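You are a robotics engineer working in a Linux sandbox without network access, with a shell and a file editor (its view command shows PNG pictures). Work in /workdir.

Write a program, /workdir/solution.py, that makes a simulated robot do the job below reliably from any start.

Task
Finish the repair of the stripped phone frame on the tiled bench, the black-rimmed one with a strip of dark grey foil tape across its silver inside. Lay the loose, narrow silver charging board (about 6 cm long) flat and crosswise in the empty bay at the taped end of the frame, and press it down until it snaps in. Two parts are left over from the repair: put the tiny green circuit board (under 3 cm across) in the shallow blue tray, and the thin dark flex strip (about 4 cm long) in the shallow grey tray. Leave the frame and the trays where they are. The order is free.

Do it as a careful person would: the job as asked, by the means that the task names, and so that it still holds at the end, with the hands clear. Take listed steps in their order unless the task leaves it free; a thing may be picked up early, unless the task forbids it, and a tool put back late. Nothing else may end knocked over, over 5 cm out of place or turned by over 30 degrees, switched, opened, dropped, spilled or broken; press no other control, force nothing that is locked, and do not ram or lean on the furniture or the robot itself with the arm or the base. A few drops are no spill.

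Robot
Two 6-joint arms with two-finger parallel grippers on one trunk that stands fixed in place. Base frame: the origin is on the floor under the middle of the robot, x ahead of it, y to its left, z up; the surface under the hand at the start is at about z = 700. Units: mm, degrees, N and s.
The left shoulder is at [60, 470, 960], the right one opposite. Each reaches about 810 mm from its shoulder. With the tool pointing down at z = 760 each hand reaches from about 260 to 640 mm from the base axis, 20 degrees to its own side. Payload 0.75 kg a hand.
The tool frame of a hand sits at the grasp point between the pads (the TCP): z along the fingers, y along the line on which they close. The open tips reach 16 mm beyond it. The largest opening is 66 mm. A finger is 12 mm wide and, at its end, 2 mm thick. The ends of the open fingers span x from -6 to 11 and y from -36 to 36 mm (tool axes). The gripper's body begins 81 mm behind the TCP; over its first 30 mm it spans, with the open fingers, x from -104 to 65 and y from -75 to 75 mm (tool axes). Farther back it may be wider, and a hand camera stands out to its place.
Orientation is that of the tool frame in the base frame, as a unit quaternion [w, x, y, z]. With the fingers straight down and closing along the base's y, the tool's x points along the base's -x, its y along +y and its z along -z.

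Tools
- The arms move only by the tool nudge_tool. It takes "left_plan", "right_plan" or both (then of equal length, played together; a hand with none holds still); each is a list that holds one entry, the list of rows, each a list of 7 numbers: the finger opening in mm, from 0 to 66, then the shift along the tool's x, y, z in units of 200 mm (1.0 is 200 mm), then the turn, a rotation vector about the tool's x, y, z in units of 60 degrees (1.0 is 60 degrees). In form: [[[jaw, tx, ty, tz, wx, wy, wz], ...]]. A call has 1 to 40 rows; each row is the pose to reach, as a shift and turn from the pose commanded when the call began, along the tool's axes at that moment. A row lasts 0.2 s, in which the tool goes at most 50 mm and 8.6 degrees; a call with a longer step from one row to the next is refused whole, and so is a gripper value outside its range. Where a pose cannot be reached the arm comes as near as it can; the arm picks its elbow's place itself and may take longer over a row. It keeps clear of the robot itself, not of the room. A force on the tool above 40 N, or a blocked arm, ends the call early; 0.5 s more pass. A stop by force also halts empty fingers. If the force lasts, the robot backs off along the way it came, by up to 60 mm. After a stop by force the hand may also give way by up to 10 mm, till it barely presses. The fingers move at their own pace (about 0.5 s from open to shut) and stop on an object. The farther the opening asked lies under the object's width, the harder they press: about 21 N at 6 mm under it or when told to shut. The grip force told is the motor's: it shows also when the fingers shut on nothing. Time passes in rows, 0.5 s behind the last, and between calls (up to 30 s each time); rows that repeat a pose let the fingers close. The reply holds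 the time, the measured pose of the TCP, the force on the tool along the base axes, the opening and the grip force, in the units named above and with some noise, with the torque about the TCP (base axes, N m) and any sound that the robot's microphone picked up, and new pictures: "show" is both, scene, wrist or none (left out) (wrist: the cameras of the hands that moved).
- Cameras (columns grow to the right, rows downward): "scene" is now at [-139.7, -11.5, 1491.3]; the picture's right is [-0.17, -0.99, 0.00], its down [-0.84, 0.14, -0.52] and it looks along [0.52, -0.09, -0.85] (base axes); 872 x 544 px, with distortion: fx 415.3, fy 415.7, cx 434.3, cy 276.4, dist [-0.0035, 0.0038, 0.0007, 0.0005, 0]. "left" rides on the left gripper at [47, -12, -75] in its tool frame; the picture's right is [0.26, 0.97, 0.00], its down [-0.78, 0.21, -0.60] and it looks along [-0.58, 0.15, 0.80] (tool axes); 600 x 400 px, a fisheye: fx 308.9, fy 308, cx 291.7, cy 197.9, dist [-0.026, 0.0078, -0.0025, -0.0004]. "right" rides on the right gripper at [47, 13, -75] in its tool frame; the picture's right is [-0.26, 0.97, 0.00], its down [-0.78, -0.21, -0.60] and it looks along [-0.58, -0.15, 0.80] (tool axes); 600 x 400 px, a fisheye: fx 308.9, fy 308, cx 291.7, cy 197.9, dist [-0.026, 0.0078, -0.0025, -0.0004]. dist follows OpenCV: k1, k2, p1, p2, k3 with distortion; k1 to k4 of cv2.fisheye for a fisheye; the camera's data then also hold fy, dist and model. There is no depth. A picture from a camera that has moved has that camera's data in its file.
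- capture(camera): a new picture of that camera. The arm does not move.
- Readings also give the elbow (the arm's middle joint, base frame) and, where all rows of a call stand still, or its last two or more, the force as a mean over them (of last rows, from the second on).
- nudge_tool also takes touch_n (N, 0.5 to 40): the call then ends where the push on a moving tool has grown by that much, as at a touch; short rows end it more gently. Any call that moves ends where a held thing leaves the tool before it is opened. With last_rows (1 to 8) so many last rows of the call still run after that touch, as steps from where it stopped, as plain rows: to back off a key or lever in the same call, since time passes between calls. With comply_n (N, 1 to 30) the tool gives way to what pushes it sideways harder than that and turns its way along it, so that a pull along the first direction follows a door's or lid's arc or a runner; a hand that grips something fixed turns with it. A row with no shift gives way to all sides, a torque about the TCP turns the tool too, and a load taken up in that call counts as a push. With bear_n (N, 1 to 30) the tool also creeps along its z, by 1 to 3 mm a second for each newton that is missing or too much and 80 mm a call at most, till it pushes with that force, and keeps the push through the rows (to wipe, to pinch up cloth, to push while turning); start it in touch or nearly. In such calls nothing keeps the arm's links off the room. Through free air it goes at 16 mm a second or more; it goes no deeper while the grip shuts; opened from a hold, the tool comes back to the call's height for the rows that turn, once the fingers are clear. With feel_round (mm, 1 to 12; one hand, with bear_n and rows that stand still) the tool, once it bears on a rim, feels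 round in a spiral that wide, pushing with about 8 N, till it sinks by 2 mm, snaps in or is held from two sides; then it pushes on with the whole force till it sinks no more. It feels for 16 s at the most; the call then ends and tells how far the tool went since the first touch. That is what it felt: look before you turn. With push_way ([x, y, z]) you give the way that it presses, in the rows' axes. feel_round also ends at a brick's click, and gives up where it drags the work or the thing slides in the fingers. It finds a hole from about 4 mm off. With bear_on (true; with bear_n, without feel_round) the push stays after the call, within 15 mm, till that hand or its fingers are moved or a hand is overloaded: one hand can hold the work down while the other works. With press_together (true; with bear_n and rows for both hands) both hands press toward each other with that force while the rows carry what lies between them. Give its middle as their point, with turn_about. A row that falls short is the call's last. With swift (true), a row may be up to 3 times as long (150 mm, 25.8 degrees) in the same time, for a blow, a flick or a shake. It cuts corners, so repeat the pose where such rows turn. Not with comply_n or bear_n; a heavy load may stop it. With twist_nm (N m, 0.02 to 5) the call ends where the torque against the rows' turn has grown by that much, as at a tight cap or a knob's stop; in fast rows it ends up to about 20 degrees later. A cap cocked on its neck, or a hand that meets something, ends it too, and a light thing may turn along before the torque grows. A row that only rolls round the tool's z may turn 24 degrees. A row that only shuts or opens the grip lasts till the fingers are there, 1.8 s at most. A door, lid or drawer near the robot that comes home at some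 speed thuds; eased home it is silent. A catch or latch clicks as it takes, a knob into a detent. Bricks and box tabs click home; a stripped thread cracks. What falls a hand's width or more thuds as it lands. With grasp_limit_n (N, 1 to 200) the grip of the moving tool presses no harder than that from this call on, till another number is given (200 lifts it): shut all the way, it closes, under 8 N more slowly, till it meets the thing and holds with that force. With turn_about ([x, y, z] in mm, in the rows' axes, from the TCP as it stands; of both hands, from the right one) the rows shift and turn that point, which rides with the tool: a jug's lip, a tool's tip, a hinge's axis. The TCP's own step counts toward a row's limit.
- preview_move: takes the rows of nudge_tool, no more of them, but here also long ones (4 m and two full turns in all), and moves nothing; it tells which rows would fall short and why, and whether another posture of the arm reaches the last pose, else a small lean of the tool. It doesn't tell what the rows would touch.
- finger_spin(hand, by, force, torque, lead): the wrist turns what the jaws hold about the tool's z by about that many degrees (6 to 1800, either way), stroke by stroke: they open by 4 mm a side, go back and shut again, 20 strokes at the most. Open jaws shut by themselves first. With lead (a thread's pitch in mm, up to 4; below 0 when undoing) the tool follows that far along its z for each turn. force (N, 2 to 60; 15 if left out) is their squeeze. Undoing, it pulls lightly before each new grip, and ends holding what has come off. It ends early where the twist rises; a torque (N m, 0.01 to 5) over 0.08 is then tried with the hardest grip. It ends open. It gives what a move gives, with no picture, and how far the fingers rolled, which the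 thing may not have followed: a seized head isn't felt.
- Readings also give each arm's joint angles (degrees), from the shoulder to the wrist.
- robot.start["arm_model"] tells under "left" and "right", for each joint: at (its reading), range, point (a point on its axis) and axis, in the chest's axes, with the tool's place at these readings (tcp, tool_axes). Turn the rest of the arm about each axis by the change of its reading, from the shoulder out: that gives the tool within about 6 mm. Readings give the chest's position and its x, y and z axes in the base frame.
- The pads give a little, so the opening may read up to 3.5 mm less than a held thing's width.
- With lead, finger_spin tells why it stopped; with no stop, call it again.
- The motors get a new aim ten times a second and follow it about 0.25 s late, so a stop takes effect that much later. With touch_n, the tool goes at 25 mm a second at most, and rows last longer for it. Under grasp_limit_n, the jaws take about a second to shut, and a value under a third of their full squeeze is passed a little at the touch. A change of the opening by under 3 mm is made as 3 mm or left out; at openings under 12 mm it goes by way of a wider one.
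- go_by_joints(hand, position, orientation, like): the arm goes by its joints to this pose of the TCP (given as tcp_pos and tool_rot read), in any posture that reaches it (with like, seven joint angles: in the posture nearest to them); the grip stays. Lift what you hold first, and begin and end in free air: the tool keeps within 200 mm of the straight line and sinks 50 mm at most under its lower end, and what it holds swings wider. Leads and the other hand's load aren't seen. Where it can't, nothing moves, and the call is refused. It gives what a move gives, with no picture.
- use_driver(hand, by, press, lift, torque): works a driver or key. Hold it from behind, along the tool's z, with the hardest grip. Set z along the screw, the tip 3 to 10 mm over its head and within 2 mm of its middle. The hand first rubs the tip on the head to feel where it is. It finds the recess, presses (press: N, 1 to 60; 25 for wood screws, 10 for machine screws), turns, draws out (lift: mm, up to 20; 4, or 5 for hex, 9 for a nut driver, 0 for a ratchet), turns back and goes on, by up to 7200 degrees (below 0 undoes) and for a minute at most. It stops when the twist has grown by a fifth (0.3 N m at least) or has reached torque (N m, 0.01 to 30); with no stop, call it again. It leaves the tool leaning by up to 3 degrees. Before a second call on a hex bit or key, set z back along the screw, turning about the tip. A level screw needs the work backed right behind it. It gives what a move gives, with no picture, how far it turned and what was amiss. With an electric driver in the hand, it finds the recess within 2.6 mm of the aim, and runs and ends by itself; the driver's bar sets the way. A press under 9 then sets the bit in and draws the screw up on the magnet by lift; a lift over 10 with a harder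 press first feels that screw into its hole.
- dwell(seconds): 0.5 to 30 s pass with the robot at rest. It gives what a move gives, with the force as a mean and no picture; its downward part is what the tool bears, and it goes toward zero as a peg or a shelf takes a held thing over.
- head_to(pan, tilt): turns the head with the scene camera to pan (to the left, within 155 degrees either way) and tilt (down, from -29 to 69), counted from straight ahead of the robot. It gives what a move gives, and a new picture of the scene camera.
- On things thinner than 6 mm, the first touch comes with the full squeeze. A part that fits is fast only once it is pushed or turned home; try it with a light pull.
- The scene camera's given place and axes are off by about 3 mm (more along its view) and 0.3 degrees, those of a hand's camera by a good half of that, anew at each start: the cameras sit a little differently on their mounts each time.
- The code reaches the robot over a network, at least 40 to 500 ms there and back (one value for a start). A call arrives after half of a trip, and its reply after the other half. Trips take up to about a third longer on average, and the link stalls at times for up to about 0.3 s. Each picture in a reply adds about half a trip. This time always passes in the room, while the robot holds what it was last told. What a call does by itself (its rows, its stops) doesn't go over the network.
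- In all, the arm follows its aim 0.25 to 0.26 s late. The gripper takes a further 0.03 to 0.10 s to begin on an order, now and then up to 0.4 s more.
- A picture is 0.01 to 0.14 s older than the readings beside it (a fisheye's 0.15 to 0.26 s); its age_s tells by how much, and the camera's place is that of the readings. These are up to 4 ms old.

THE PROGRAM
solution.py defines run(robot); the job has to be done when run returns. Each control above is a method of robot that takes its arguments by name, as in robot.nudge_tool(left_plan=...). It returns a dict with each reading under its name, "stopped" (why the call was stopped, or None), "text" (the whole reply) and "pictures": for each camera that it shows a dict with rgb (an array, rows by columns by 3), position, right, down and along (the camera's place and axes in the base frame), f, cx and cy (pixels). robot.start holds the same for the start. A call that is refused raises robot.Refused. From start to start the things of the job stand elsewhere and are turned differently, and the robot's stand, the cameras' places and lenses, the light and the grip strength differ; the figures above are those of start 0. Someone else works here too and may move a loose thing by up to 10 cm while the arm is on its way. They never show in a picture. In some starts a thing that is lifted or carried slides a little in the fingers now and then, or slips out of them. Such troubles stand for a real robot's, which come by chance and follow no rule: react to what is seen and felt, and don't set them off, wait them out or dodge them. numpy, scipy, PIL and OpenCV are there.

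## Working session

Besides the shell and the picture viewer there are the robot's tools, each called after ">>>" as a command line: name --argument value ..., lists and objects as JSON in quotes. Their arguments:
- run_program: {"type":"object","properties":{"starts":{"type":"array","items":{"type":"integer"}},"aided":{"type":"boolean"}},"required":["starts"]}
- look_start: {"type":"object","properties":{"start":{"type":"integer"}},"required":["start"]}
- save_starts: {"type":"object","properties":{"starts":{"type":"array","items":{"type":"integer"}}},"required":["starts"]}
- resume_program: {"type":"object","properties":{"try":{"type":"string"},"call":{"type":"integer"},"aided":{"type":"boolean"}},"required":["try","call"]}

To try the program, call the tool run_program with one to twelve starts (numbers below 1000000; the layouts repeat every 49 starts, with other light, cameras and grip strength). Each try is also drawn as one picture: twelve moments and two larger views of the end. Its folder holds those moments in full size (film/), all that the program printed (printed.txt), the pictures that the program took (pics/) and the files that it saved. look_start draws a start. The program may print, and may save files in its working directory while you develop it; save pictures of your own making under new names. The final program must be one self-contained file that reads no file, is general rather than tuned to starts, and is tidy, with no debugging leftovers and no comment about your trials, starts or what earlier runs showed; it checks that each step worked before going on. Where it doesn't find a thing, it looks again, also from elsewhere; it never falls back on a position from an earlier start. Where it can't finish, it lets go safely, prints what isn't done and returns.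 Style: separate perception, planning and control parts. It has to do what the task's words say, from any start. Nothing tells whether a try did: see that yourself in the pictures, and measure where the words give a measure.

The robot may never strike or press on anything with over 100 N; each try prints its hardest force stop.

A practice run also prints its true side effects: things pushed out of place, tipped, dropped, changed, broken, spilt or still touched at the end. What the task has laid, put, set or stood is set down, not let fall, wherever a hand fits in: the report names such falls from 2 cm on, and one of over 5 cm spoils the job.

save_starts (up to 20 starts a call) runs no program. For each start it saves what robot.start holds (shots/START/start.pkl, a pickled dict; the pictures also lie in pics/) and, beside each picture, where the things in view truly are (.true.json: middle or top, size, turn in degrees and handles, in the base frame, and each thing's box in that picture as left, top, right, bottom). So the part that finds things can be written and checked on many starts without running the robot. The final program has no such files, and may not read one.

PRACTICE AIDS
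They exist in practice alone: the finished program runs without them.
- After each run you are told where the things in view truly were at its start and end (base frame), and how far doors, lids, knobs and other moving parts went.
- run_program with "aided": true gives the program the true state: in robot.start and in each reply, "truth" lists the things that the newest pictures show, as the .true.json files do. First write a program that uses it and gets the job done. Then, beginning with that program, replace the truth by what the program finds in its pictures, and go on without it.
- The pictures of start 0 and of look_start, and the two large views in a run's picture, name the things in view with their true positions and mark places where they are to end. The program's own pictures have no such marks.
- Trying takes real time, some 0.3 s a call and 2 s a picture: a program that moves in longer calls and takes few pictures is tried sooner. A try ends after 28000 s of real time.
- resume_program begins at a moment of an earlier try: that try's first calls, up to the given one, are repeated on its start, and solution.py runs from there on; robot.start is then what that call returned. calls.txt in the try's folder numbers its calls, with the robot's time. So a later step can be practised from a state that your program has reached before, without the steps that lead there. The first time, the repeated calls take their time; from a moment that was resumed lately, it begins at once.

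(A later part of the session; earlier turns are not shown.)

```bash
cd /workdir; cat src/c_percept.py
```

```text
# ------------------------------------------------------------------ perception

NOISE = 0.03   # contrast that the bare bench shows
WORK_MIDDLE, WORK_RADIUS, WORK_X = np.array([420.0, 0.0]), 460.0, (190.0, 680.0)


@dataclass(frozen=True)
class Sign:
    """How a thing is told: the grid step and least likeness for a hand camera and for the head camera,
    and the least share of its edges that must match."""
    step: float
    likeness: float
    far_step: float
    far_likeness: float
    matched: float = 0.0


SIGNS = {STRIP: Sign(1.0, 0.5, 2.0, 0.55, 0.65), GREEN: Sign(1.0, 0.5, 2.0, 0.5, 0.65), BOARD: Sign(1.0, 0.35, 2.0, 0.3, 0.68),
         FRAME: Sign(2.0, 0.35, 3.0, 0.5, 0.55), BLUE_TRAY: Sign(4.0, 0.35, 5.0, 0.45), GREY_TRAY: Sign(4.0, 0.35, 5.0, 0.4)}
TRAYS = (BLUE_TRAY, GREY_TRAY)
LARGE = (*TRAYS, FRAME)


class Picture:
    """One camera picture with its lens model and the camera's pose as the robot tells it."""

    def __init__(self, data):
        self.rgb = np.asarray(data["rgb"])
        self.grey = cv2.GaussianBlur(self.rgb.astype(np.float32).mean(2), (0, 0), 0.7)
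        self.eye = np.array(data["position"], float)
        axes = np.array([data["right"], data["down"], data["along"]], float).T
        self.axes = Rotation.from_matrix(axes).as_matrix()
        self.focal = np.array([data["f"], data.get("fy", data["f"])])
        self.centre = np.array([data["cx"], data["cy"]])
        self.dist = np.array(data["dist"], float)
        self.fisheye = data["model"] == "fisheye"
        self.hidden = np.zeros(self.grey.shape, np.uint8)
        if self.fisheye:
            rows, cols = np.indices(self.grey.shape)
            self.hidden[np.hypot(cols - self.centre[0], rows - self.centre[1]) > 0.985 * self.focal[0]] = 1

    def lens(self, points):
        """Pixels of points given in the camera's own frame."""
        x, y, z, k = points[..., 0], points[..., 1], points[..., 2], self.dist
        if self.fisheye:
            radius = np.maximum(np.hypot(x, y), 1e-9)
            angle = np.arctan2(radius, z)
            gain = angle * np.polyval([*k[3::-1], 1.0], angle ** 2) / radius
            u, v = x * gain, y * gain
        else:
            x, y = x / np.maximum(z, 1.0), y / np.maximum(z, 1.0)
            square = x * x + y * y
            gain = np.polyval([k[4], k[1], k[0], 1.0], square)
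            u = x * gain + 2 * k[2] * x * y + k[3] * (square + 2 * x * x)
            v = y * gain + 2 * k[3] * x * y + k[2] * (square + 2 * y * y)
        return np.stack([u, v], -1) * self.focal + self.centre

    def pixels(self, points):
        return self.lens((np.asarray(points, float) - self.eye) @ self.axes)

    def shows(self, pixels):
        return map_coordinates(self.hidden, pixels.T[::-1], order=0, cval=1) == 0

    def hide(self, corners):
        """Mask a convex body whose corners are given in the camera's own frame."""
        parts = np.linspace(0, 1, 8)[:, None, None, None]
        wires = (corners[:, None] * parts + corners[None] * (1 - parts)).reshape(-1, 3)
        hull = cv2.convexHull(np.clip(self.lens(wires), -3000, 3000).round().astype(np.int32))
        cv2.fillConvexPoly(self.hidden, hull, 1)
        cv2.polylines(self.hidden, [hull], True, 1, 5)

    def top_view(self, middle, half, step, z):
        """The level plane at height z seen from above: colours, what is visible, and the grid's offsets."""
        offsets = np.arange(-int(half / step), int(half / step) + 1) * step
        xs, ys = np.meshgrid(middle[0] + offsets, middle[1] + offsets)
        at = self.pixels(np.dstack([xs, ys, np.full_like(xs, z)])).astype(np.float32)
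        spread = np.linalg.norm(at[len(at) // 2, len(at) // 2] - at[len(at) // 2, len(at) // 2 + 1])
        colours = cv2.remap(cv2.GaussianBlur(self.rgb, (0, 0), 0.35 * spread), at, None, cv2.INTER_LINEAR)
        hidden = cv2.remap(self.hidden, at, None, cv2.INTER_NEAREST, borderValue=1)
        return colours, cv2.dilate(hidden, np.ones((3, 3), np.uint8)) == 0, offsets

    def colours(self, points):
        """Colours at those of the points that are visible."""
        at = self.pixels(points)
        at = at[self.shows(at)].round().astype(int)
        return self.rgb[at[:, 1], at[:, 0]].astype(float)


def find_steps(picture, pixels, normals, reach):
    """Along each normal, the offset and the height of the strongest step from dark to bright."""
    offsets = np.arange(-reach - 1, reach + 1.01, 0.5)
    at = pixels[:, None] + offsets[None, :, None] * normals[:, None]
    profile = map_coordinates(picture.grey, [at[..., 1], at[..., 0]], order=1, mode="nearest")
    slope, offsets = profile[:, 2:] - profile[:, :-2], offsets[1:-1]
    best = np.argmax((slope * np.exp(-0.35 * (offsets / reach) ** 2))[:, 1:-1], 1) + 1
    before, peak, after = (slope[np.arange(len(best)), best + k] for k in (-1, 0, 1))
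    shift = 0.5 * (before - after) / np.minimum(before - 2 * peak + after, -1e-6)
    return offsets[best] + 0.5 * np.clip(shift, -1, 1), np.where((peak >= before) & (peak >= after), peak, 0.0)


@dataclass
class Fit:
    values: np.ndarray
    covariance: np.ndarray
    seen: float      # share of the shape's edge points that the picture shows
    matched: float   # share of those that lie on an edge of the picture


def fit_edges(picture, shape, pose, values, covariance, reaches):
    """Adjust values, with a Gaussian prior, until the shape's edges lie on those of the picture.

    pose(values) gives the shape's rotation and origin in the camera's frame.
    """
    prior, values, stiffness = values.copy(), values.copy(), np.linalg.inv(covariance)

    def project(trial, points):
        rot, origin = pose(trial)
        return picture.lens(points @ rot.T + origin)

    for reach in reaches:
        rot, origin = pose(values)
        points, ways = shape.edges(-rot.T @ origin)
        pixels = project(values, points)
        along = project(values, points + 0.1 * ways) - pixels
        normals = along[:, ::-1] * [-1, 1] / np.linalg.norm(along, axis=1, keepdims=True)
        offsets, heights = find_steps(picture, pixels, normals, reach)
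        seen = picture.shows(pixels)
        used = seen & (heights > 2.5)
        found = pixels + offsets[:, None] * normals
        slopes = np.array([((project(values + 1e-3 * unit, points) - pixels) * normals).sum(1) / 1e-3
                           for unit in np.eye(len(values))]).T
        scale = max(0.35, reach / 4)
        for _ in range(5):
            misses = ((project(values, points) - found) * normals).sum(1)
            weights = used / (1 + (misses / scale) ** 2) / (1.4 * scale) ** 2
            information = slopes.T @ (slopes * weights[:, None]) + stiffness
            values -= np.linalg.solve(information, slopes.T @ (weights * misses) + stiffness @ (values - prior))
    matched = (used & (np.abs(misses) < 0.7)).sum() / max(seen.sum(), 1)
    return Fit(values, np.linalg.inv(information), seen.mean(), matched)


def contrasts(colours, visible, reach):
    """Brightness and two hues of each cell against its surroundings, which takes out shade and glare."""
    mix = np.array([[1 / 3, 1 / 3, 1 / 3], [1.2, 0.0, -1.2], [-1.0, 2.0, -1.0]], np.float32)
    weight = visible.astype(np.float32)[..., None]
    values = cv2.GaussianBlur(np.log(colours + 0.08) @ mix.T, (0, 0), 0.6) * weight
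    around = cv2.GaussianBlur(values, (0, 0), reach) / (cv2.GaussianBlur(weight, (0, 0), reach)[..., None] + 1e-3)
    return (values - around) * weight


def candidates(picture, shape, middle, radius, step, count, z=BENCH_Z, ground=BENCH):
    """The places within radius of middle that look most like the shape, as (likeness, place), best first."""
    reach = max(0.12 * shape.radius / step, 2.0)
    half = int(shape.radius / step + 1.5 * reach) + 1
    yaws = np.linspace(0, shape.period, int(np.radians(shape.period) * shape.radius / (2 * step)) + 6, endpoint=False)
    colours, visible, offsets = picture.top_view(middle, radius + (half + 1) * step, step, z + 0.4 * shape.height)
    field = contrasts(colours.astype(np.float32) / 130, visible, reach)
    energy, scores = (field ** 2).sum(2) + NOISE ** 2, []
    for yaw in yaws:
        drawing, cover = shape.drawing(yaw, step, half, ground)
        zone = (cv2.GaussianBlur(cover, (0, 0), reach) > 0.06).astype(np.float32)
        pattern = contrasts(drawing, np.ones(cover.shape, bool), reach) * zone[..., None]
        scores.append(cv2.matchTemplate(field, pattern / np.linalg.norm(pattern), cv2.TM_CCORR)
                      / np.sqrt(cv2.matchTemplate(energy, zone, cv2.TM_CCORR)))
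    scores, found = np.array(scores), []
    near = max(2, int(0.4 * shape.radius / step))
    for _ in range(count):
        k, row, col = np.unravel_index(scores.argmax(), scores.shape)
        place = Place(shape, middle[0] + offsets[col + half], middle[1] + offsets[row + half], yaws[k], z)
        found.append((float(scores[k, row, col]), place))
        alike = np.abs(wrap(yaws - yaws[k], shape.period)) < 100
        scores[alike, max(0, row - near):row + near + 1, max(0, col - near):col + near + 1] = 0
    return found


class HandEye:
    """A hand camera, and the running estimate of how far the hand truly lies from its readings.

    The error is a shift of the fingertips and a turn about them. Every thing that is seen lying
    on the level bench tells the tilt and the height of the hand, and so improves it.
    """

    def __init__(self, side, start):
        picture = Picture(start["pictures"][side])
        tcp, rot = tool_reading(start, side)
        self.side = side
        self.given_eye, self.mount_axes = rot.T @ (picture.eye - tcp), rot.T @ picture.axes
        self.mount_eye, self.calibration = self.given_eye, 0.5
        self.calibrate(picture, start[side + "_finger_gap"])
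        self.error = np.zeros(6)
        self.covariance = np.diag(np.square([1.0, 1.0, 5.0, 3.0, 3.0, 3.0]))
        self.last_tip = tcp

    def calibrate(self, picture, gap):
        """Find the camera's true place on the hand from the wide open fingertips; the best picture counts."""
        fit = fit_edges(picture, Fingers(gap), lambda values: (self.mount_axes.T, -self.mount_axes.T @ values),
                        self.given_eye, np.eye(3) * 16.0, (14, 9, 5, 3, 2, 2))
        if fit.matched > self.calibration:
            self.mount_eye, self.calibration = fit.values, fit.matched

    def true_pose(self, tip, rot, error=None):
        error = self.error if error is None else error
        return tip + error[:3], turn(error[3:]) @ rot

    def read_pose(self, tip, rot):
        return tip - self.error[:3], turn(self.error[3:]).T @ rot

    def picture(self, reply):
        """The hand's picture in a reply, with the fingers masked."""
        picture, gap = Picture(reply["pictures"][self.side]), reply[self.side + "_finger_gap"]
        if gap > 60 and self.calibration < 0.8:
            self.calibrate(picture, gap)
        picture.read_rot = picture.axes @ self.mount_axes.T
        picture.read_tip = np.array(reply[self.side + "_tcp_pos"]) + picture.read_rot @ TIP
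        for body in Fingers(gap).solids():
            picture.hide((body - self.mount_eye) @ self.mount_axes)
        way = np.linalg.norm(picture.read_tip - self.last_tip) / 100
        self.last_tip = picture.read_tip
        self.covariance = self.covariance + np.diag(
            np.square([0.05, 0.05, 0.5, 0.08, 0.08, 0.1]) + way * np.square([0.1, 0.1, 1.5, 0.6, 0.6, 0.3]))
        self.aim(picture)
        return picture

    def camera_pose(self, picture, error):
        tip, rot = self.true_pose(picture.read_tip, picture.read_rot, error)
        return tip + rot @ (self.mount_eye - TIP), rot @ self.mount_axes

    def aim(self, picture):
        picture.eye, picture.axes = self.camera_pose(picture, self.error)

    def fit(self, picture, guess, reaches, slack=(8.0, 8.0, 6.0)):
        """Fit the hand's error and the place of a level thing together; nothing is kept yet."""
        def pose(values):
            eye, axes = self.camera_pose(picture, values[:6])
            return axes.T @ yawed(values[8]), axes.T @ ([values[6], values[7], guess.z] - eye)

        covariance = np.diag(np.square([0.0] * 6 + list(slack)))
        covariance[:6, :6] = self.covariance
        fit = fit_edges(picture, guess.shape, pose, np.r_[self.error, guess.x, guess.y, guess.yaw], covariance, reaches)
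        return Place(guess.shape, *fit.values[6:], guess.z), fit

    def keep(self, picture, fit):
        self.error, self.covariance = fit.values[:6], fit.covariance[:6, :6]
        self.aim(picture)

    def locate(self, picture, known, radius, free, ground=BENCH):
        """Where a thing lies now, given where it was last seen; None if the picture does not show it.

        free(place) tells whether it can lie there. It may have fallen on another side.
        """
        thing, fits = known.shape.thing, []
        sign = SIGNS[thing]
        for shape in sorted(LOOKS.get(thing, [thing]), key=lambda look: look is not known.shape):
            found = candidates(picture, shape, known.origin, radius, sign.step, 4, known.z, ground)
            trace('likeness', shape.name, [(round(a, 2), round(p.x), round(p.y), round(p.yaw)) for a, p in found])
            found = [place for likeness, place in found if likeness > sign.likeness and free(place)]
            if not len(shape.spots):
                return found[0] if found else None
            fits += [self.fit(picture, guess, (6, 4, 3, 2, 1.5, 1.5)) for guess in found + [replace(known, shape=shape)]]
            place, fit = max(fits, key=lambda pair: pair[1].matched * min(pair[1].seen, 0.7))
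            trace("locate", LOOKS.get(thing, [thing]).index(place.shape), place, "seen", fit.seen, "matched", fit.matched, fit.values[2:5], np.sqrt(np.diag(fit.covariance))[2:5])
            if fit.matched > sign.matched + 0.12:
                break
        if fit.matched < sign.matched or fit.seen < 0.4:
            return None
        self.keep(picture, fit)
        return place

    def track_board(self, picture, rot, origin, slack):
        """Fit the charging board's pose near a given one, with slack in mm along and across it, and mask it.

        Gives its rotation and origin, or None. Only its bright face is used, which shows on any ground.
        """
        def pose(values):
            return rot @ turn(values[3:]), origin + rot @ values[:3]

        def in_camera(values):
            facing, at = pose(values)
            return picture.axes.T @ facing, picture.axes.T @ (at - picture.eye)

        spread = np.diag(np.square([2.0, 2.0, 0.7, 2.0, 2.0, 3.0]))
        starts = sorted(product(*(np.arange(-(far // 2), far // 2 + 1) * 2.0 for far in slack)), key=np.linalg.norm)
        best = None
        for start in starts:
            fit = fit_edges(picture, BOARD_FACE, in_camera, np.r_[start, np.zeros(4)], spread, (4, 3, 2, 1.5, 1.5))
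            best = fit if best is None or fit.matched > best.matched + 0.05 else best
            if best.matched > 0.75:
                break
        trace("track", best.values, np.sqrt(np.diag(best.covariance)), "seen", best.seen, "matched", best.matched)
        facing, at = in_camera(best.values)
        picture.hide(BOARD.corners() @ facing.T + at)
        return pose(best.values) if best.matched > 0.5 else None


def survey(picture):
    """The likely places of each thing in a picture of the head camera, best first."""
    likely = {}
    for shape in (*LARGE, GREEN, STRIP, BOARD):
        sign = SIGNS[shape]
        found = candidates(picture, shape, WORK_MIDDLE, WORK_RADIUS, sign.far_step, 3 if shape in LARGE else 12)
        taken = [places[0] for other, places in likely.items() if places and other in LARGE]
        trace("survey", [(round(a, 2), round(p.x), round(p.y)) for a, p in found[:5]])
        likely[shape] = [place for likeness, place in found
                         if likeness > sign.far_likeness and WORK_X[0] < place.x < WORK_X[1]
                         and all(other.clearance(place.origin) > 0 for other in taken)
                         and (shape in LARGE or lies_free(picture, place))][:3]
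    return likely


def lies_free(picture, place):
    """Whether the bright bench shows on most sides of a place."""
    around = np.array([place.origin + (place.shape.radius + 6) * heading(angle) for angle in range(0, 360, 15)])
    colours, _, _ = picture.top_view(WORK_MIDDLE, 200, 10.0, BENCH_Z)
    brightness = picture.colours(around).mean(1)
    return (brightness > 0.5 * np.percentile(colours.mean(2), 70)).sum() > 0.7 * len(around)


def find_cans(picture):
    """The places of upright red cans in a picture of the head camera."""
    votes = []
    for height in np.linspace(-10, CAN.height - 26, 8):
        colours, visible, offsets = picture.top_view(WORK_MIDDLE, 620, 6.0, BENCH_Z + height)
        votes.append(visible & (colours[..., 0] > 1.8 * colours[..., 1:].max(2) + 5))
    score, cans = cv2.blur(np.mean(votes, 0), (7, 7)), []
    while score.max() > 0.35 and len(cans) < 3:
        row, col = np.unravel_index(score.argmax(), score.shape)
        cans.append(Place(CAN, WORK_MIDDLE[0] + offsets[col], WORK_MIDDLE[1] + offsets[row], 0.0))
        cv2.circle(score, (int(col), int(row)), 25, 0.0, -1)
    return cans


def tool_reading(reply, side):
    w, x, y, z = reply[side + "_tool_rot"]
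    return np.array(reply[side + "_tcp_pos"], float), Rotation.from_quat([x, y, z, w]).as_matrix()
```

```bash
cd /workdir; cat src/d_kin.py src/e_plan.py
```

```text
# ------------------------------------------------------------------ planning

class Trouble(Exception):
    """A step did not work out."""


class Lost(Trouble):
    """A thing is not where it was."""

    def __init__(self, shape):
        super().__init__(f"the {shape.name} is not where it was")
        self.shape = shape


class Chain:
    """Kinematics of one arm, from its six moving joints to the fingertips."""

    MOVING = [0, 1, 3, 4, 5, 6]
    WRIST = 200.0   # from the wrist to the fingertips

    def __init__(self, side, start):
        model = start["arm_model"][side]
        chest, frame = np.array(start["chest position"]), np.array(start["chest axes"]).T
        self.home = np.array(model["at"])[self.MOVING]
        self.limits = np.array(model["range"])[self.MOVING]
        self.points = np.array(model["point"])[self.MOVING] @ frame.T + chest
        axes = np.array(model["axis"])[self.MOVING] @ frame.T
        self.axes = axes / np.linalg.norm(axes, axis=1, keepdims=True)
        self.rot = Rotation.from_matrix(frame @ np.array(model["tool_axes"]).T).as_matrix()
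        self.tip = frame @ model["tcp"] + chest + self.rot @ TIP
        self.shoulder = self.points[1]

    def links(self, joints):
        """Each joint's axis and a point on it, the fingertips' place and the tool's rotation."""
        rot, shift, axes, points = np.eye(3), np.zeros(3), [], []
        for axis, point, angle in zip(self.axes, self.points, joints - self.home):
            axes.append(rot @ axis)
            points.append(rot @ point + shift)
            step = turn(axis * angle)
            shift, rot = shift + rot @ (point - step @ point), rot @ step
        return np.array(axes), np.array(points), rot @ self.tip + shift, rot @ self.rot

    def forward(self, joints):
        """The fingertips' place, the tool's rotation, and their slopes per degree of each joint."""
        axes, points, tip, rot = self.links(joints)
        return tip, rot, np.vstack([np.radians(np.cross(axes, tip - points)).T, axes.T])

    def softness(self, joints):
        """How far each joint sags from its aim under the arm's weight, and how far it lags by friction."""
        axes, points, tip, _ = self.links(joints)
        wrist, hand = (np.cross(end - points, -UP / 1000) for end in (points[4], tip))
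        wrist, hand = (axes * wrist).sum(1), (axes * hand).sum(1)
        sag = wrist * [0, 1.33, 1.25, 0, 0, 0] + hand * [0, 1.8, 0, 2.5, 0.9, 0]
        return sag, np.abs(wrist) * [0, 1.46, 0.47, 0, 0, 0] + [0.12, 0.45, 0.28, 0.10, 0.11, 0.15]

    def inverse(self, tip, rot, seed):
        """The joint angles next to seed that reach the pose, or None."""
        joints = np.array(seed, float)
        for _ in range(40):
            at, facing, slopes = self.forward(joints)
            miss = np.r_[tip - at, turn_vector(rot @ facing.T)]
            if np.abs(miss).max() < 2e-3:
                return joints
            step = np.linalg.solve(slopes.T @ slopes + 1e-3 * np.eye(6), slopes.T @ miss)
            joints += step * min(1.0, 15 / np.abs(step).max())
        return None

    def posture(self, tip, rot):
        """The elbow-up joint angles for a pose with the fingers roughly down, or None."""
        at, facing, _ = self.forward(self.home)
        bearing = [np.degrees(np.arctan2(*(point - self.shoulder)[1::-1])) for point in (at, tip)]
        seed = np.array([self.home[0] + self.axes[0, 2] * wrap(bearing[1] - bearing[0]), 40, 90, 0, 50, 0])
        facing = self.forward(seed)[1]
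        seed[5] = np.sign(self.axes[5] @ self.rot[:, 2]) * np.degrees(
            np.arctan2(rot[:, 0] @ facing[:, 1], rot[:, 0] @ facing[:, 0]))
        joints = self.inverse(tip, rot, seed)
        if joints is not None:
            joints[5] = wrap(joints[5])
        return joints

    def straight(self, joints, tip, rot, pace=16.0):
        """Joint angles along the fingertips' straight way to a pose, the given ones first."""
        goal = self.posture(tip, rot)
        if goal is None:
            raise Trouble("a pose is out of the arm's reach")
        start, facing, _ = self.forward(joints)
        count = int(max(np.linalg.norm(tip - start) / pace, np.abs(goal - joints)[3:].max() / 5.0,
                        np.linalg.norm(turn_vector(rot @ facing.T)) / 5.0)) + 1
        way = [joints]
        for part in np.arange(1, count + 1) / count:
            blend = joints + part * (goal - joints)
            exact = self.inverse(start + part * (tip - start), self.forward(blend)[1], blend)
            way.append(blend if exact is None else exact)
        return np.array(way)

    def rows(self, joints, others):
        """How many rows it takes from one set of joint angles to another."""
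        (tip, rot, _), (to_tip, to_rot, _) = self.forward(joints), self.forward(others)
        return 1 + int(max(np.linalg.norm(to_tip - tip) / 40, np.linalg.norm(turn_vector(to_rot @ rot.T)) / 7.5))

    def stretch(self, tip, rot):
        """The distance from the shoulder to the wrist."""
        return np.linalg.norm(tip - self.WRIST * rot[:, 2] - self.shoulder)

    def spare(self, tip, rot):
        """How many degrees the joint nearest to a limit has left in a pose; negative out of reach."""
        joints = self.posture(tip, rot)
        return -1.0 if joints is None else min((joints - self.limits[:, 0]).min(), (self.limits[:, 1] - joints).min())


@dataclass(frozen=True)
class Grip:
    """A way to pinch a thing, in its own frame: where the fingers stand, the hand's heading,
    and the width and the height of what lies between them."""
    x: float
    y: float
    z: float
    yaw: float
    width: float
    depth: float
    cost: float = 0.0


GRIPS = {STRIP: [Grip(0.0, 0.0, 0.0, -0.5, 5.8, 1.3)],
         STRIP_BACK: [Grip(0.0, 0.0, 0.0, 0.5, 5.8, 1.3)],
         STRIP_ON_EDGE: [Grip(0.0, 0.0, 1.5, 0.0, 0.8, 4.0)],
         GREEN_BACK: [Grip(5.1, 1.3, 0.0, 0.0, 22.6, 1.2), Grip(-1.1, 1.5, 0.0, 90.0, 26.9, 1.2, 0.5)],
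         GREEN: [Grip(5.1, -1.3, 0.0, 0.0, 22.6, 1.2), Grip(-1.1, -1.5, 0.0, 90.0, 26.9, 1.2, 0.5)],
         BOARD: [Grip(0.0, 4.0, 1.3, 90.0, 8.2, 2.7), Grip(0.0, 4.0, 1.3, 0.0, 7.0, 2.7, 1.0)]}
BOARD_ENDS = [[Grip(x, 0.5, 1.3, yaw, 0.0, 0.0) for yaw in (0.0, 90.0)] for x in (-21.0, 21.0)]
BAY = (-62.5, -0.1, 1.5)   # the middle of the bay's floor, in the frame's own axes
TRAY_FLOOR = 2.0
PLATFORM_X, PLATFORM_Z = 176.0, 834.0   # the front edge of the robot's stand
MAX_STRETCH = 588.0


@dataclass(frozen=True)
class Hold:
    """Which arm takes a thing by which grip, how the hand is turned to it and how far it leans."""
    side: str
    grip: Grip
    flip: float
    lean: float

    @property
    def jaw(self):
        return self.grip.width + 9.0

    def pose(self, place):
        """The fingertips' place and the tool's rotation when the thing lies at place."""
        grip, yaw = self.grip, place.yaw + self.grip.yaw + self.flip
        bite = grip.depth / max(np.tan(np.radians(abs(self.lean))), 1e-3)
        ahead = np.sign(self.lean) * max(0.0, TIP_HALF - bite / 2)
        return place.point(grip.x, grip.y, grip.z + tip_drop(self.lean)) + ahead * heading(yaw), hand_rotation(yaw, self.lean)


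def hand_points(jaw):
    """Points on the outside of the hand, in the tool's axes from the fingertips."""
    fingers = [(x, side * (jaw / 2 + out), -back) for side in (1, -1)
               for back, half, thick in ((0, 5, 2), (8, 7, 6), (16, 9, 10), (24, 12, 13), (50, 22, 23), (80, 34, 33))
               for x in (-half, half) for out in (0, thick)]
    body = [(x, y, -97) for x in (-32, 25) for y in (-75, -25, 25, 75)]
    body += [(x, y, -97) for x in (-108, -70) for y in (-40, 0, 40)] + [(62, y, -78) for y in (-30, 0, 30)]
    return np.array(fingers + body, float)


class World:
    """Where things were last seen, and the room that they leave."""

    def __init__(self):
        self.places, self.cans = {}, []
        self.front = np.inf   # the bench is known to reach at least this near

    def note(self, place):
        self.places[place.shape.thing] = place
        self.front = min(self.front, place.x + 40)

    def is_free(self, place):
        """Whether a thing can lie at a place: a small one not on the frame, nor on a tray's wall."""
        for other in map(self.places.get, LARGE):
            if other and place.shape not in LARGE:
                clearance = other.clearance(place.origin)
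                if clearance < 2 and (other.shape is FRAME or place.z == BENCH_Z or clearance > -8):
                    return False
        return True

    def room(self, points, ignore=()):
        """The least distance from points to anything but the bench, less what is unsure about it."""
        x, z = points[:, 0], points[:, 2]
        gaps = [np.maximum(x - PLATFORM_X, z - PLATFORM_Z) - 12]
        gaps += [np.maximum(can.clearance(points) - 15, z - can.z - CAN.height - 8) for can in self.cans]
        for shape, place in self.places.items():
            if shape not in ignore:
                level = place.clearance(points)
                if shape in TRAYS:
                    level = np.abs(level + 6) - 6
                gaps.append(np.maximum(level, z - place.z - shape.height))
        return float(np.min(gaps))

    def strain(self, chain, hold, place, ignore):
        """What speaks against a hold at a place: a stretched arm and little room; infinite if it cannot be."""
        tip, rot = hold.pose(place)
        stretch = max(chain.stretch(tip + lift * UP, rot) for lift in (0, 40))
        if stretch > MAX_STRETCH:
            return np.inf
        room = self.room(tip + hand_points(hold.jaw + 6) @ rot.T, ignore)
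        return np.inf if room < -2 else (max(0, stretch - 535) / 22) ** 2 + (max(0, 15 - room) / 5) ** 2


def plan_holds(world, chains, place, grips, ignore):
    """Every hold that the arms can take on a thing at place, as (cost, hold), the cheapest first."""
    options = []
    for side, grip, flip, lean in product(chains, grips, (0.0, 180.0), range(-30, 31, 5)):
        hold = Hold(side, grip, flip, lean)
        cost = grip.cost + (lean / 12) ** 2 + world.strain(chains[side], hold, place, ignore)
        if cost < np.inf and (spare := chains[side].spare(*hold.pose(place))) > 6:
            options.append((cost + 20 / spare, hold))
    return sorted(options, key=lambda option: option[0])


def plan_transfer(world, chains, place, goals, ignore, failed):
    """The best way to take a thing from place to one of the goals, as (cost, hold, goal).

    Goals are given as (cost, place). Holds like those that failed count as dearer.
    """
    best = (np.inf, None, None)
    for cost, hold in plan_holds(world, chains, place, GRIPS[place.shape], (place.shape.thing,)):
        cost += sum(1.5 for old in failed if (old.side, old.grip, old.flip) == (hold.side, hold.grip, hold.flip))
        if cost < best[0]:
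            more, goal = plan_goal(world, chains[hold.side], hold, place, goals, (place.shape.thing, *ignore))
            best = min(best, (cost + more, hold, goal), key=lambda option: option[0])
    return best


def plan_goal(world, chain, hold, place, goals, ignore):
    """The cheapest of the goals for a thing that is held so and comes from place, as (cost, goal)."""
    options = [(cost + world.strain(chain, hold, goal, ignore) + abs(wrap(goal.yaw - place.yaw)) / 180, goal) for cost, goal in goals]
    for cost, goal in sorted(options, key=lambda option: option[0]):
        if cost < np.inf and (spare := chain.spare(*hold.pose(goal))) > 6:
            return cost + 20 / spare, goal
    return np.inf, None


def tray_goals(part, tray):
    """Places for a part well inside a tray; the middle costs least."""
    return [(np.hypot(x / 50, y / 25) ** 2, Place(part, *tray.point(x, y)[:2], yaw, tray.z + TRAY_FLOOR))
            for x, y, yaw in product((-40, 0, 40), (-15, 0, 15), range(0, 360, 30))]


def relay_goals(world, chains, part, goals, ignore):
    """Free places amid the bench from which a part can be taken on to the cheapest of the goals."""
    goal = min(goals, key=lambda option: option[0])[1]
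    holds = plan_holds(world, chains, goal, GRIPS[part], (part, *ignore))[:6]
    others = [place for shape, place in world.places.items() if shape is not part]
    relays = []
    for x, y in product(world.front + np.array([0, 40, 80]), range(-200, 201, 40)):
        if holds and min(other.clearance([x, y, BENCH_Z]) for other in others) > part.radius + 20:
            for place in (Place(part, x, y, yaw) for yaw in range(0, 360, 30)):
                relays += [(cost + world.strain(chains[hold.side], hold, place, (part,)), place, hold) for cost, hold in holds]
    relays = sorted((relay for relay in relays if relay[0] < np.inf), key=lambda relay: relay[0])[:200]
    return [(cost, place) for cost, place, hold in relays if chains[hold.side].spare(*hold.pose(place)) > 20]


def bay_place(frame):
    """Where the charging board belongs: crosswise in the bay, its socket toward the frame's end."""
    x, y, z = frame.point(*BAY)
    return Place(BOARD, x, y, frame.yaw + 90.0, z)


def plan_travel(world, chain, joints, tip, rot, height, points, ignore):
    """The corners of a way to a pose, crossing at the lowest height from height on that leaves room for points."""
    start, facing, _ = chain.forward(joints)
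    for level in height + np.array([0, 18, 45, 80, 120, 180]):
        corners = [(np.r_[start[:2], max(start[2], level)], facing), (np.r_[tip[:2], max(tip[2], level)], rot)]
        begin = chain.posture(*corners[0])
        poses = map(chain.forward, chain.straight(joints if begin is None else begin, *corners[1]))
        if all(world.room(at + points @ turned.T, ignore) > 9 for at, turned, _ in poses):
            break
    return corners + [(tip, rot)]


def plan_view(world, chain, spot):
    """A pose from which the hand's camera shows the bench around spot."""
    yaw = np.degrees(np.arctan2(*(spot - chain.shoulder)[1::-1]))
    for back, height in product((40, 80, 120, 160, 0), (90, 170)):
        tip, rot = np.r_[spot[:2], BENCH_Z + height] - back * heading(yaw), hand_rotation(yaw)
        if chain.stretch(tip, rot) < 560 and world.room(tip + hand_points(66.0) @ rot.T) > 5 and chain.spare(tip, rot) > 6:
            return tip, rot
    return np.array([380.0, np.clip(spot[1], -260, 260), BENCH_Z + 200]), hand_rotation(0)
```

```bash
cd /workdir; cat src/f_control.py src/g_job.py
```

```text
# ------------------------------------------------------------------ control

class Arm:
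    """One arm, moved so that it ends where it is meant to in spite of its soft, sticky joints.

    Each joint only follows once its aim leads by LAG. A move adds that lead in the direction of
    travel and takes it away again at the end, so that the arm rests without creeping.
    """

    GIVE = np.array([0.28, 0.38, 0.24, 1.0, 0.5, 1.5])      # degrees per N m

    def __init__(self, robot, side):
        self.robot, self.side = robot, side
        self.chain, self.eye = Chain(side, robot.start), HandEye(side, robot.start)
        self.jaw, self.snaps = 66.0, 0
        self.read(robot.start)
        self.aim = self.joints.copy()

    def read(self, reply):
        self.reply = reply
        tcp, self.read_rot = tool_reading(reply, self.side)
        self.read_tip = tcp + self.read_rot @ TIP
        told = np.array(reply[self.side + "_joint angles"])[Chain.MOVING]
        exact = self.chain.inverse(self.read_tip, self.read_rot, told)
        self.joints = told if exact is None else exact
        self.gap = reply[self.side + "_finger_gap"]
        self.snaps += any(sound in str(reply.get("heard")) for sound in ("snap", "click"))
        self.force = np.array(reply.get(self.side + "_mean force") or reply[self.side + "_force"], float)

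    @property
    def tip(self):
        return self.eye.true_pose(self.read_tip, self.read_rot)[0]

    @property
    def rot(self):
        return self.eye.true_pose(self.read_tip, self.read_rot)[1]

    def engage(self):
        """Command the pose that the arm stands in, so that the aims from here on are known exactly."""
        self.aim = self.joints.copy()
        tip, rot, _ = self.chain.forward(self.aim)
        x, y, z, w = Rotation.from_matrix(rot).as_quat().tolist()
        self.read(self.robot.go_by_joints(hand=self.side, position=(tip - rot @ TIP).tolist(), orientation=[w, x, y, z],
                                          like=list(self.reply[self.side + "_joint angles"])))

    def play(self, aims, show=False, **options):
        """Send one row for each set of joint aims, and more rows between those that lie far apart."""
        steps = zip([self.aim, *aims], aims)
        aims = [aim for old, new in steps for aim in np.linspace(old, new, 1 + self.chain.rows(old, new))[1:]]
        while aims:
            tip, rot, _ = self.chain.forward(self.aim)
            rows = []
            for aim in aims[:40]:
                to_tip, to_rot, _ = self.chain.forward(aim)
                shift, spin = rot.T @ (to_tip - to_rot @ TIP - tip + rot @ TIP), turn_vector(rot.T @ to_rot)
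                if np.linalg.norm(spin) > 160:
                    break
                rows.append([float(self.jaw), *(shift / 200).tolist(), *(spin / 60).tolist()])
            self.aim, aims = aims[len(rows) - 1], aims[len(rows):]
            if show and not aims:
                options["show"] = "wrist"
            self.read(self.robot.nudge_tool(**{self.side + "_plan": [rows]}, **options))
            stop = self.reply["stopped"]
            if stop:
                self.engage()
                raise Trouble(f"the {self.side} arm was stopped: {stop}")

    def route(self, tip, rot, pace):
        return self.chain.straight(self.joints, *self.eye.read_pose(tip, rot), pace)

    def leads(self, way):
        """The aims that take the joints along a way, the lead first."""
        steps = np.diff(way, axis=0)
        sense = np.clip(steps * len(steps) / 0.06, -1, 1)
        aims = []
        for joints, share in zip(way, [0.8 * sense[0], *sense]):
            sag, lag = self.chain.softness(joints)
            aims.append(joints - sag + share * lag)
        return aims

    def resting(self, joints):
        return joints - self.chain.softness(joints)[0]

    def move(self, tip, rot, pace=16.0):
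        """Go straight to a pose, pace mm in each row, and rest there."""
        way = self.route(tip, rot, pace)
        aims = self.leads(way)
        self.play(aims + [aims[-1]] * 3 + [self.resting(way[-1])])
        trace("move", self.side, tip, "miss", self.tip - tip)

    def miss(self, tip, rot):
        return np.r_[tip - self.tip, turn_vector(rot @ self.rot.T)]

    def is_at(self, tip, rot, within, height):
        """Whether the hand is within so many mm and degrees of a pose, and within height of its height."""
        miss = self.miss(tip, rot)
        return np.hypot(*miss[:2]) < within and abs(miss[2]) < height and np.abs(miss[3:]).max() < within + 0.2

    def settle(self, tip, rot, within, height):
        """Edge toward a nearby pose till the hand is there."""
        weights = np.array([1.0, 1.0, 1.0, 0.8, 0.8, 0.8])
        share, last = np.full(6, 0.75), np.zeros(6)
        for attempt in range(8):
            if self.is_at(tip, rot, within, height):
                break
            miss = self.miss(tip, rot)
            slopes = self.chain.forward(self.joints)[2] * weights[:, None]
            step = np.linalg.solve(slopes.T @ slopes + 0.3 * np.eye(6), slopes.T @ (miss * weights))
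            stuck = np.abs(step) > 0.6 * np.abs(last)
            share, last = np.where(step * last > 0, np.minimum(share + 0.1 * stuck, 1.2), 0.75), step
            sag, lag = self.chain.softness(self.joints + step)
            rest = self.joints + step - sag
            self.play([rest + share * lag * np.clip(step / 0.06, -1, 1)] * 6 + [rest])
        trace("settled", attempt, self.miss(tip, rot))

    def pushing(self, joints, force):
        """The aims with which the arm pushes straight down with so many N."""
        torques = np.degrees(self.chain.forward(joints)[2][:3].T @ (-force * UP)) / 1000
        return self.resting(joints) + self.GIVE * torques

    def touch_down(self, tip, rot, pace=2.0):
        """Go slowly to a pose just under a surface, and lean on it lightly."""
        way = self.route(tip, rot, pace)
        aims = self.leads(way)
        self.play(aims + [aims[-1]] * 2 + [self.pushing(way[-1], 2.5)] * 3)

    def press(self, force):
        """Push straight down on what the fingertips touch, up to force, and ease off again."""
        forces = [*np.arange(3.0, force, 2.0), *[force] * 6, *np.arange(force, 0.0, -8.0), 0.0]
        self.play([self.pushing(self.joints, part) for part in forces])

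    def grip(self, jaw, **options):
        self.jaw = jaw
        self.play([self.aim] * 6, **options)

    def look(self):
        self.play([self.aim], show=True)
        return self.eye.picture(self.reply)


# ------------------------------------------------------------------ the job

CARRY_Z = BENCH_Z + 22    # the least height at which the fingertips carry a part across
CRUISE_Z = BENCH_Z + 70   # and at which they cross empty
SIDES = {"left": 1, "right": -1}
WIDE = 66.0
SQUEEZE = 8.0
ATTEMPTS = 6


class Job:
    """The steps of the repair, each checked by what the cameras and the fingers tell."""

    def __init__(self, robot):
        self.robot, self.world = robot, World()
        self.arms = {side: Arm(robot, side) for side in SIDES}
        self.chains = {side: arm.chain for side, arm in self.arms.items()}
        self.failed = {part: [] for part in GRIPS}
        self.carried = None   # the hold on the part in hand, and the place that it came from
        for arm in self.arms.values():
            arm.engage()

    # ---- getting about

    def travel(self, arm, tip, rot):
        """Go to a pose over whatever lies between, and no higher than need be with a part in hand."""
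        points, height, pace, ignore = hand_points(max(arm.jaw, arm.gap)), CRUISE_Z, 20.0, ()
        if self.carried and self.carried[0].side == arm.side:
            hold, source = self.carried
            at, facing = hold.pose(source)
            load = (source.shape.corners() @ yawed(source.yaw).T + source.origin - at) @ facing
            points, height, pace, ignore = np.vstack([points, load]), CARRY_Z, 10.0, (source.shape.thing,)
        for corner, facing in plan_travel(self.world, arm.chain, arm.joints, tip, rot, height, points, ignore):
            if not arm.is_at(corner, facing, 5.0, 5.0):
                arm.move(corner, facing, pace)

    def park(self, arm):
        """Take a hand out of the other one's way and out of the head camera's view."""
        spot = np.array([380.0, SIDES[arm.side] * 260.0, BENCH_Z + 340])
        if np.linalg.norm(arm.tip - spot) > 30:
            if arm.tip[2] < BENCH_Z + 160:
                arm.move(np.r_[arm.tip[:2], BENCH_Z + 170], arm.rot, 20.0)
            arm.move(spot, hand_rotation(0), 30.0)

    def take_turn(self, side):
        for other in self.arms.values():
            if other.side != side:
                self.park(other)
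        return self.arms[side]

    # ---- finding things

    def overview(self, pan=0.0):
        """Look over the bench with the head camera; give each thing's likely places."""
        for arm in self.arms.values():
            self.park(arm)
        picture = Picture(self.robot.head_to(pan=pan, tilt=54.0)["pictures"]["scene"])
        self.world.cans = find_cans(picture) or self.world.cans
        likely = survey(picture)
        for shape, places in likely.items():
            if places and (shape in LARGE or shape not in self.world.places):
                self.world.note(places[0])
        return likely

    def see(self, arm, shape, radius, picture=None, ground=BENCH):
        """Find a thing again in the hand's picture, within radius of where it was."""
        place = arm.eye.locate(picture or arm.look(), self.world.places[shape], radius, self.world.is_free, ground)
        if place is None:
            raise Lost(shape)
        self.world.note(place)
        return place

    def hints(self, shape):
        """Where to look for a lost thing: where it was, where the head camera suggests, then everywhere."""
        if shape in self.world.places:
            yield self.world.places[shape]
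        for pan in (0.0, 20.0):
            yield from self.overview(pan)[shape][:2]
        for y, x in product((-320, -160, 0, 160, 320), (300, 480)):
            yield Place(shape, x, y, 0.0)

    def find(self, shape):
        """Search for a thing until a hand's camera shows it."""
        for hint in self.hints(shape):
            arm = self.take_turn("left" if hint.y > 0 else "right")
            arm.jaw = WIDE
            self.travel(arm, *plan_view(self.world, arm.chain, hint.origin))
            picture = arm.look()
            for tray in (None, *(tray for tray in TRAYS if shape not in LARGE and tray in self.world.places)):
                if tray is None:
                    place = arm.eye.locate(picture, hint, 130, self.world.is_free)
                elif self.world.places[tray].clearance(hint.origin) < 60:
                    place = arm.eye.locate(picture, replace(hint, z=BENCH_Z + TRAY_FLOOR), 130, self.world.is_free, tray.paint[-1][1])
                if place is not None:
                    self.world.note(place)
                    return
        raise Trouble(f"the {shape.name} is nowhere to be seen")

    # ---- taking and setting down

    def approach(self, part, goals, ignore):
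        """Bring the best hand over a part; give its hold, the goal, and whether that is only a stop on the way."""
        for _ in range(4):
            planned = self.world.places[part]
            cost, hold, goal = plan_transfer(self.world, self.chains, planned, goals, ignore, self.failed[part])
            relay = hold is None
            if relay:
                stops = relay_goals(self.world, self.chains, part, goals, ignore)
                cost, hold, goal = plan_transfer(self.world, self.chains, planned, stops, (), self.failed[part])
            if hold is None:
                raise Trouble(f"neither hand can take the {part.name} to its place")
            trace("PLAN", cost, relay, hold, goal)
            arm = self.take_turn(hold.side)
            tip, rot = hold.pose(planned)
            arm.jaw = WIDE
            self.travel(arm, tip + 40 * UP, rot)
            place = self.see(arm, part, 130)
            if np.linalg.norm(place.origin - planned.origin) < 25 and abs(wrap(place.yaw - planned.yaw)) < 15:
                return hold, goal, relay
        raise Trouble(f"the {part.name} does not stay in its place")

    def pinch(self, part, hold):
        """From above a part, close in on it by sight, pinch it and lift it a little."""
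        arm = self.arms[hold.side]
        arm.jaw = hold.jaw
        tip, rot = hold.pose(self.world.places[part])
        arm.move(tip + 16 * UP, rot, 8.0)
        tip, rot = hold.pose(self.see(arm, part, 12))
        arm.move(tip + 5 * UP, rot, 4.0)
        for _ in range(4):
            tip, rot = hold.pose(self.see(arm, part, 5))
            if arm.is_at(tip + 4 * UP, rot, 0.9, 1.5):
                break
            arm.settle(tip + 4 * UP, rot, 0.6, 1.2)
        arm.touch_down(tip - UP, rot)
        trace("down", arm.tip - tip, turn_vector(arm.rot @ rot.T), arm.force)
        arm.grip(0.0, grasp_limit_n=SQUEEZE)
        trace("shut", arm.gap, arm.tip - tip, arm.force, arm.reply[arm.side + "_finger_force"])
        self.carried = (hold, self.world.places[part])
        if self.holding():
            arm.move(arm.tip + 12 * UP, rot, 3.0)
        if not self.holding():
            self.failed[part].append(hold)
            raise Trouble(f"the fingers missed the {part.name}")

    def holding(self):
        hold = self.carried[0]
        return hold.grip.width - 4 < self.arms[hold.side].gap < hold.grip.width + 3

    def pick(self, part, goals, ignore=()):
        """Take a part with a hold that suits one of the goals, by way of a stop on the bench if need be."""
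        for _ in range(3):
            hold, goal, relay = self.approach(part, goals, ignore)
            self.pinch(part, hold)
            if not relay:
                return hold, goal
            self.set_down(goal)
        raise Trouble(f"neither hand can take the {part.name} to its place")

    def set_down(self, goal):
        """Lay the part in hand down at goal and let go."""
        hold = self.carried[0]
        arm, (tip, rot) = self.arms[hold.side], hold.pose(goal)
        self.travel(arm, tip + 14 * UP, rot)
        arm.touch_down(tip - 4 * UP, rot, 3.0)
        trace("set down", arm.tip - tip, arm.force)
        self.world.note(goal)
        self.let_go()

    def let_go(self, rise=30.0):
        hold, self.carried = self.carried[0], None
        arm = self.arms[hold.side]
        arm.play([arm.resting(arm.joints)] * 2)
        arm.grip(hold.jaw)
        arm.move(arm.tip + rise * UP, arm.rot, 5.0)

    # ---- the left-over parts

    def in_tray(self, part, tray):
        return self.world.places[tray].clearance(self.world.places[part].origin) < -12

    def sort(self, part, tray):
        """Put a left-over part in its tray."""
        if not self.in_tray(part, tray):
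            hold, goal = self.pick(part, tray_goals(part, self.world.places[tray]))
            arm, (tip, rot) = self.arms[hold.side], hold.pose(goal)
            self.travel(arm, tip + 38 * UP, rot)
            self.see(arm, tray, 24)
            self.set_down(goal)
            arm.grip(WIDE)
            self.see(arm, part, 40, ground=tray.paint[-1][1])
        if not self.in_tray(part, tray):
            raise Trouble(f"the {part.name} is not in the {tray.name}")

    # ---- the charging board

    def lay_board(self):
        """Take the charging board by its socket, bring it over the catches by sight and push it in."""
        hold, _ = self.pick(BOARD, [(0.0, bay_place(self.world.places[FRAME]))], (FRAME,))
        arm, source = self.arms[hold.side], self.carried[1]
        tip, rot = hold.pose(source)
        grasp = rot.T @ yawed(source.yaw), rot.T @ (source.origin - tip)

        def over_bay(height):
            bay = bay_place(self.world.places[FRAME])
            facing = yawed(bay.yaw) @ grasp[0].T
            return bay.origin + height * UP - facing @ grasp[1], facing

        def sight(picture):
            pose = arm.eye.track_board(picture, arm.rot @ grasp[0], arm.tip + arm.rot @ grasp[1], (4, 4))
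            if pose is None:
                raise Trouble("the charging board does not show in the hand")
            return arm.rot.T @ pose[0], arm.rot.T @ (pose[1] - arm.tip)

        grasp = sight(arm.look())
        self.travel(arm, *over_bay(22))
        for radius, height in ((110, 12.0), (10, 6.0), (5, 5.0), (5, 5.0), (5, 5.0), (5, 5.0)):
            picture = arm.look()
            grasp = sight(picture)
            self.see(arm, FRAME, radius, picture)
            trace("over bay", arm.miss(*over_bay(0)), tr(arm))
            if height > 5:
                arm.move(*over_bay(height), 4.0)
            elif arm.is_at(*over_bay(height), 0.5, 1.5):
                break
            else:
                arm.settle(*over_bay(height), 0.35, 1.2)
        arm.touch_down(*over_bay(0.5))
        trace("laid", arm.miss(*over_bay(0)), arm.force, tr(arm))
        self.world.note(bay_place(self.world.places[FRAME]))
        arm.press(25.0)
        trace("pressed", arm.miss(*over_bay(0)), arm.force, tr(arm))
        self.let_go(16.0)
        return arm

    def inspect_bay(self, arm):
        """The charging board's shift and turn from its seat, in its own axes, or None if it is not near it."""
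        arm.grip(WIDE)
        picture = arm.look()
        bay = bay_place(self.see(arm, FRAME, 15, picture))
        pose = arm.eye.track_board(picture, yawed(bay.yaw), bay.origin, (4, 4))
        trace("inspect", pose and bay.local(pose[1]), pose and turn_vector(yawed(bay.yaw).T @ pose[0]), tr(arm))
        return pose and (bay.local(pose[1]), turn_vector(yawed(bay.yaw).T @ pose[0]))

    def press_ends(self, force):
        """Press each end of the charging board under its catch, with shut fingertips."""
        for grips in BOARD_ENDS:
            bay = bay_place(self.world.places[FRAME])

            def effort(option):
                miss = self.arms[option[1].side].miss(*option[1].pose(bay))
                return option[0] + np.linalg.norm(miss[:3]) / 50 + np.linalg.norm(miss[3:]) / 10

            hold = min(plan_holds(self.world, self.chains, bay, grips, (BOARD, FRAME)), key=effort)[1]
            arm = self.take_turn(hold.side)
            arm.jaw = 0.0
            tip, rot = hold.pose(bay)
            if np.linalg.norm(arm.tip - tip) > 60:
                self.travel(arm, tip + 25 * UP, rot)
            arm.move(tip + 10 * UP, rot, 6.0)
            tip, rot = hold.pose(bay_place(self.see(arm, FRAME, 15)))
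            arm.settle(tip + 10 * UP, rot, 1.2, 3.0)
            arm.touch_down(tip - UP, rot, 3.0)
            trace("on end", hold.lean, arm.tip - tip, arm.force, tr(arm))
            arm.press(force)
            trace("pressed end", arm.tip - tip, arm.force, tr(arm))
            arm.move(arm.tip + 14 * UP, rot, 5.0)
        return arm

    def fit_board(self):
        """Lay the charging board in the bay and press it home."""
        arm = self.lay_board()
        self.inspect_bay(arm)
        arm = self.press_ends(30.0)
        arm.move(*BOARD_VIEW(self, arm), 6.0)
        self.inspect_bay(arm)

    # ---- the whole

    def recover(self):
        """Lay down what is still in hand where it came from, and get the hands off the bench."""
        if self.carried and self.holding():
            self.set_down(self.carried[1])
        elif self.carried:
            hold, source = self.carried
            self.world.note(replace(source, x=self.arms[hold.side].tip[0], y=self.arms[hold.side].tip[1]))
            self.let_go()

    def carry_out(self, step, *things):
        """Do a step, looking afresh and trying again where it fails; give what went wrong last, if it never worked."""
        lost = [shape for shape in things if shape not in self.world.places]
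        for _ in range(ATTEMPTS):
            try:
                self.recover()
                while lost:
                    self.find(lost[0])
                    del lost[0]
                step()
                return None
            except (Trouble, self.robot.Refused) as trouble:
                trace("TROUBLE", repr(trouble))
                lost, reason = lost or [getattr(trouble, "shape", things[0])], str(trouble)
        return reason


def BOARD_VIEW(job, arm):
    bay = bay_place(job.world.places[FRAME])
    return bay.origin + 18 * UP, arm.rot


def work(robot):
    job = Job(robot)
    job.overview()
    steps = {"the flex strip is not in the grey tray": (lambda: job.sort(STRIP, GREY_TRAY), STRIP, GREY_TRAY),
             "the green board is not in the blue tray": (lambda: job.sort(GREEN, BLUE_TRAY), GREEN, BLUE_TRAY),
             "the charging board is not snapped in": (job.fit_board, BOARD, FRAME)}
    for failure, step in steps.items():
        reason = job.carry_out(*step)
        if reason:
            print(f"Not done: {failure} ({reason}).")
    job.recover()
    for arm in job.arms.values():
        job.park(arm)
```

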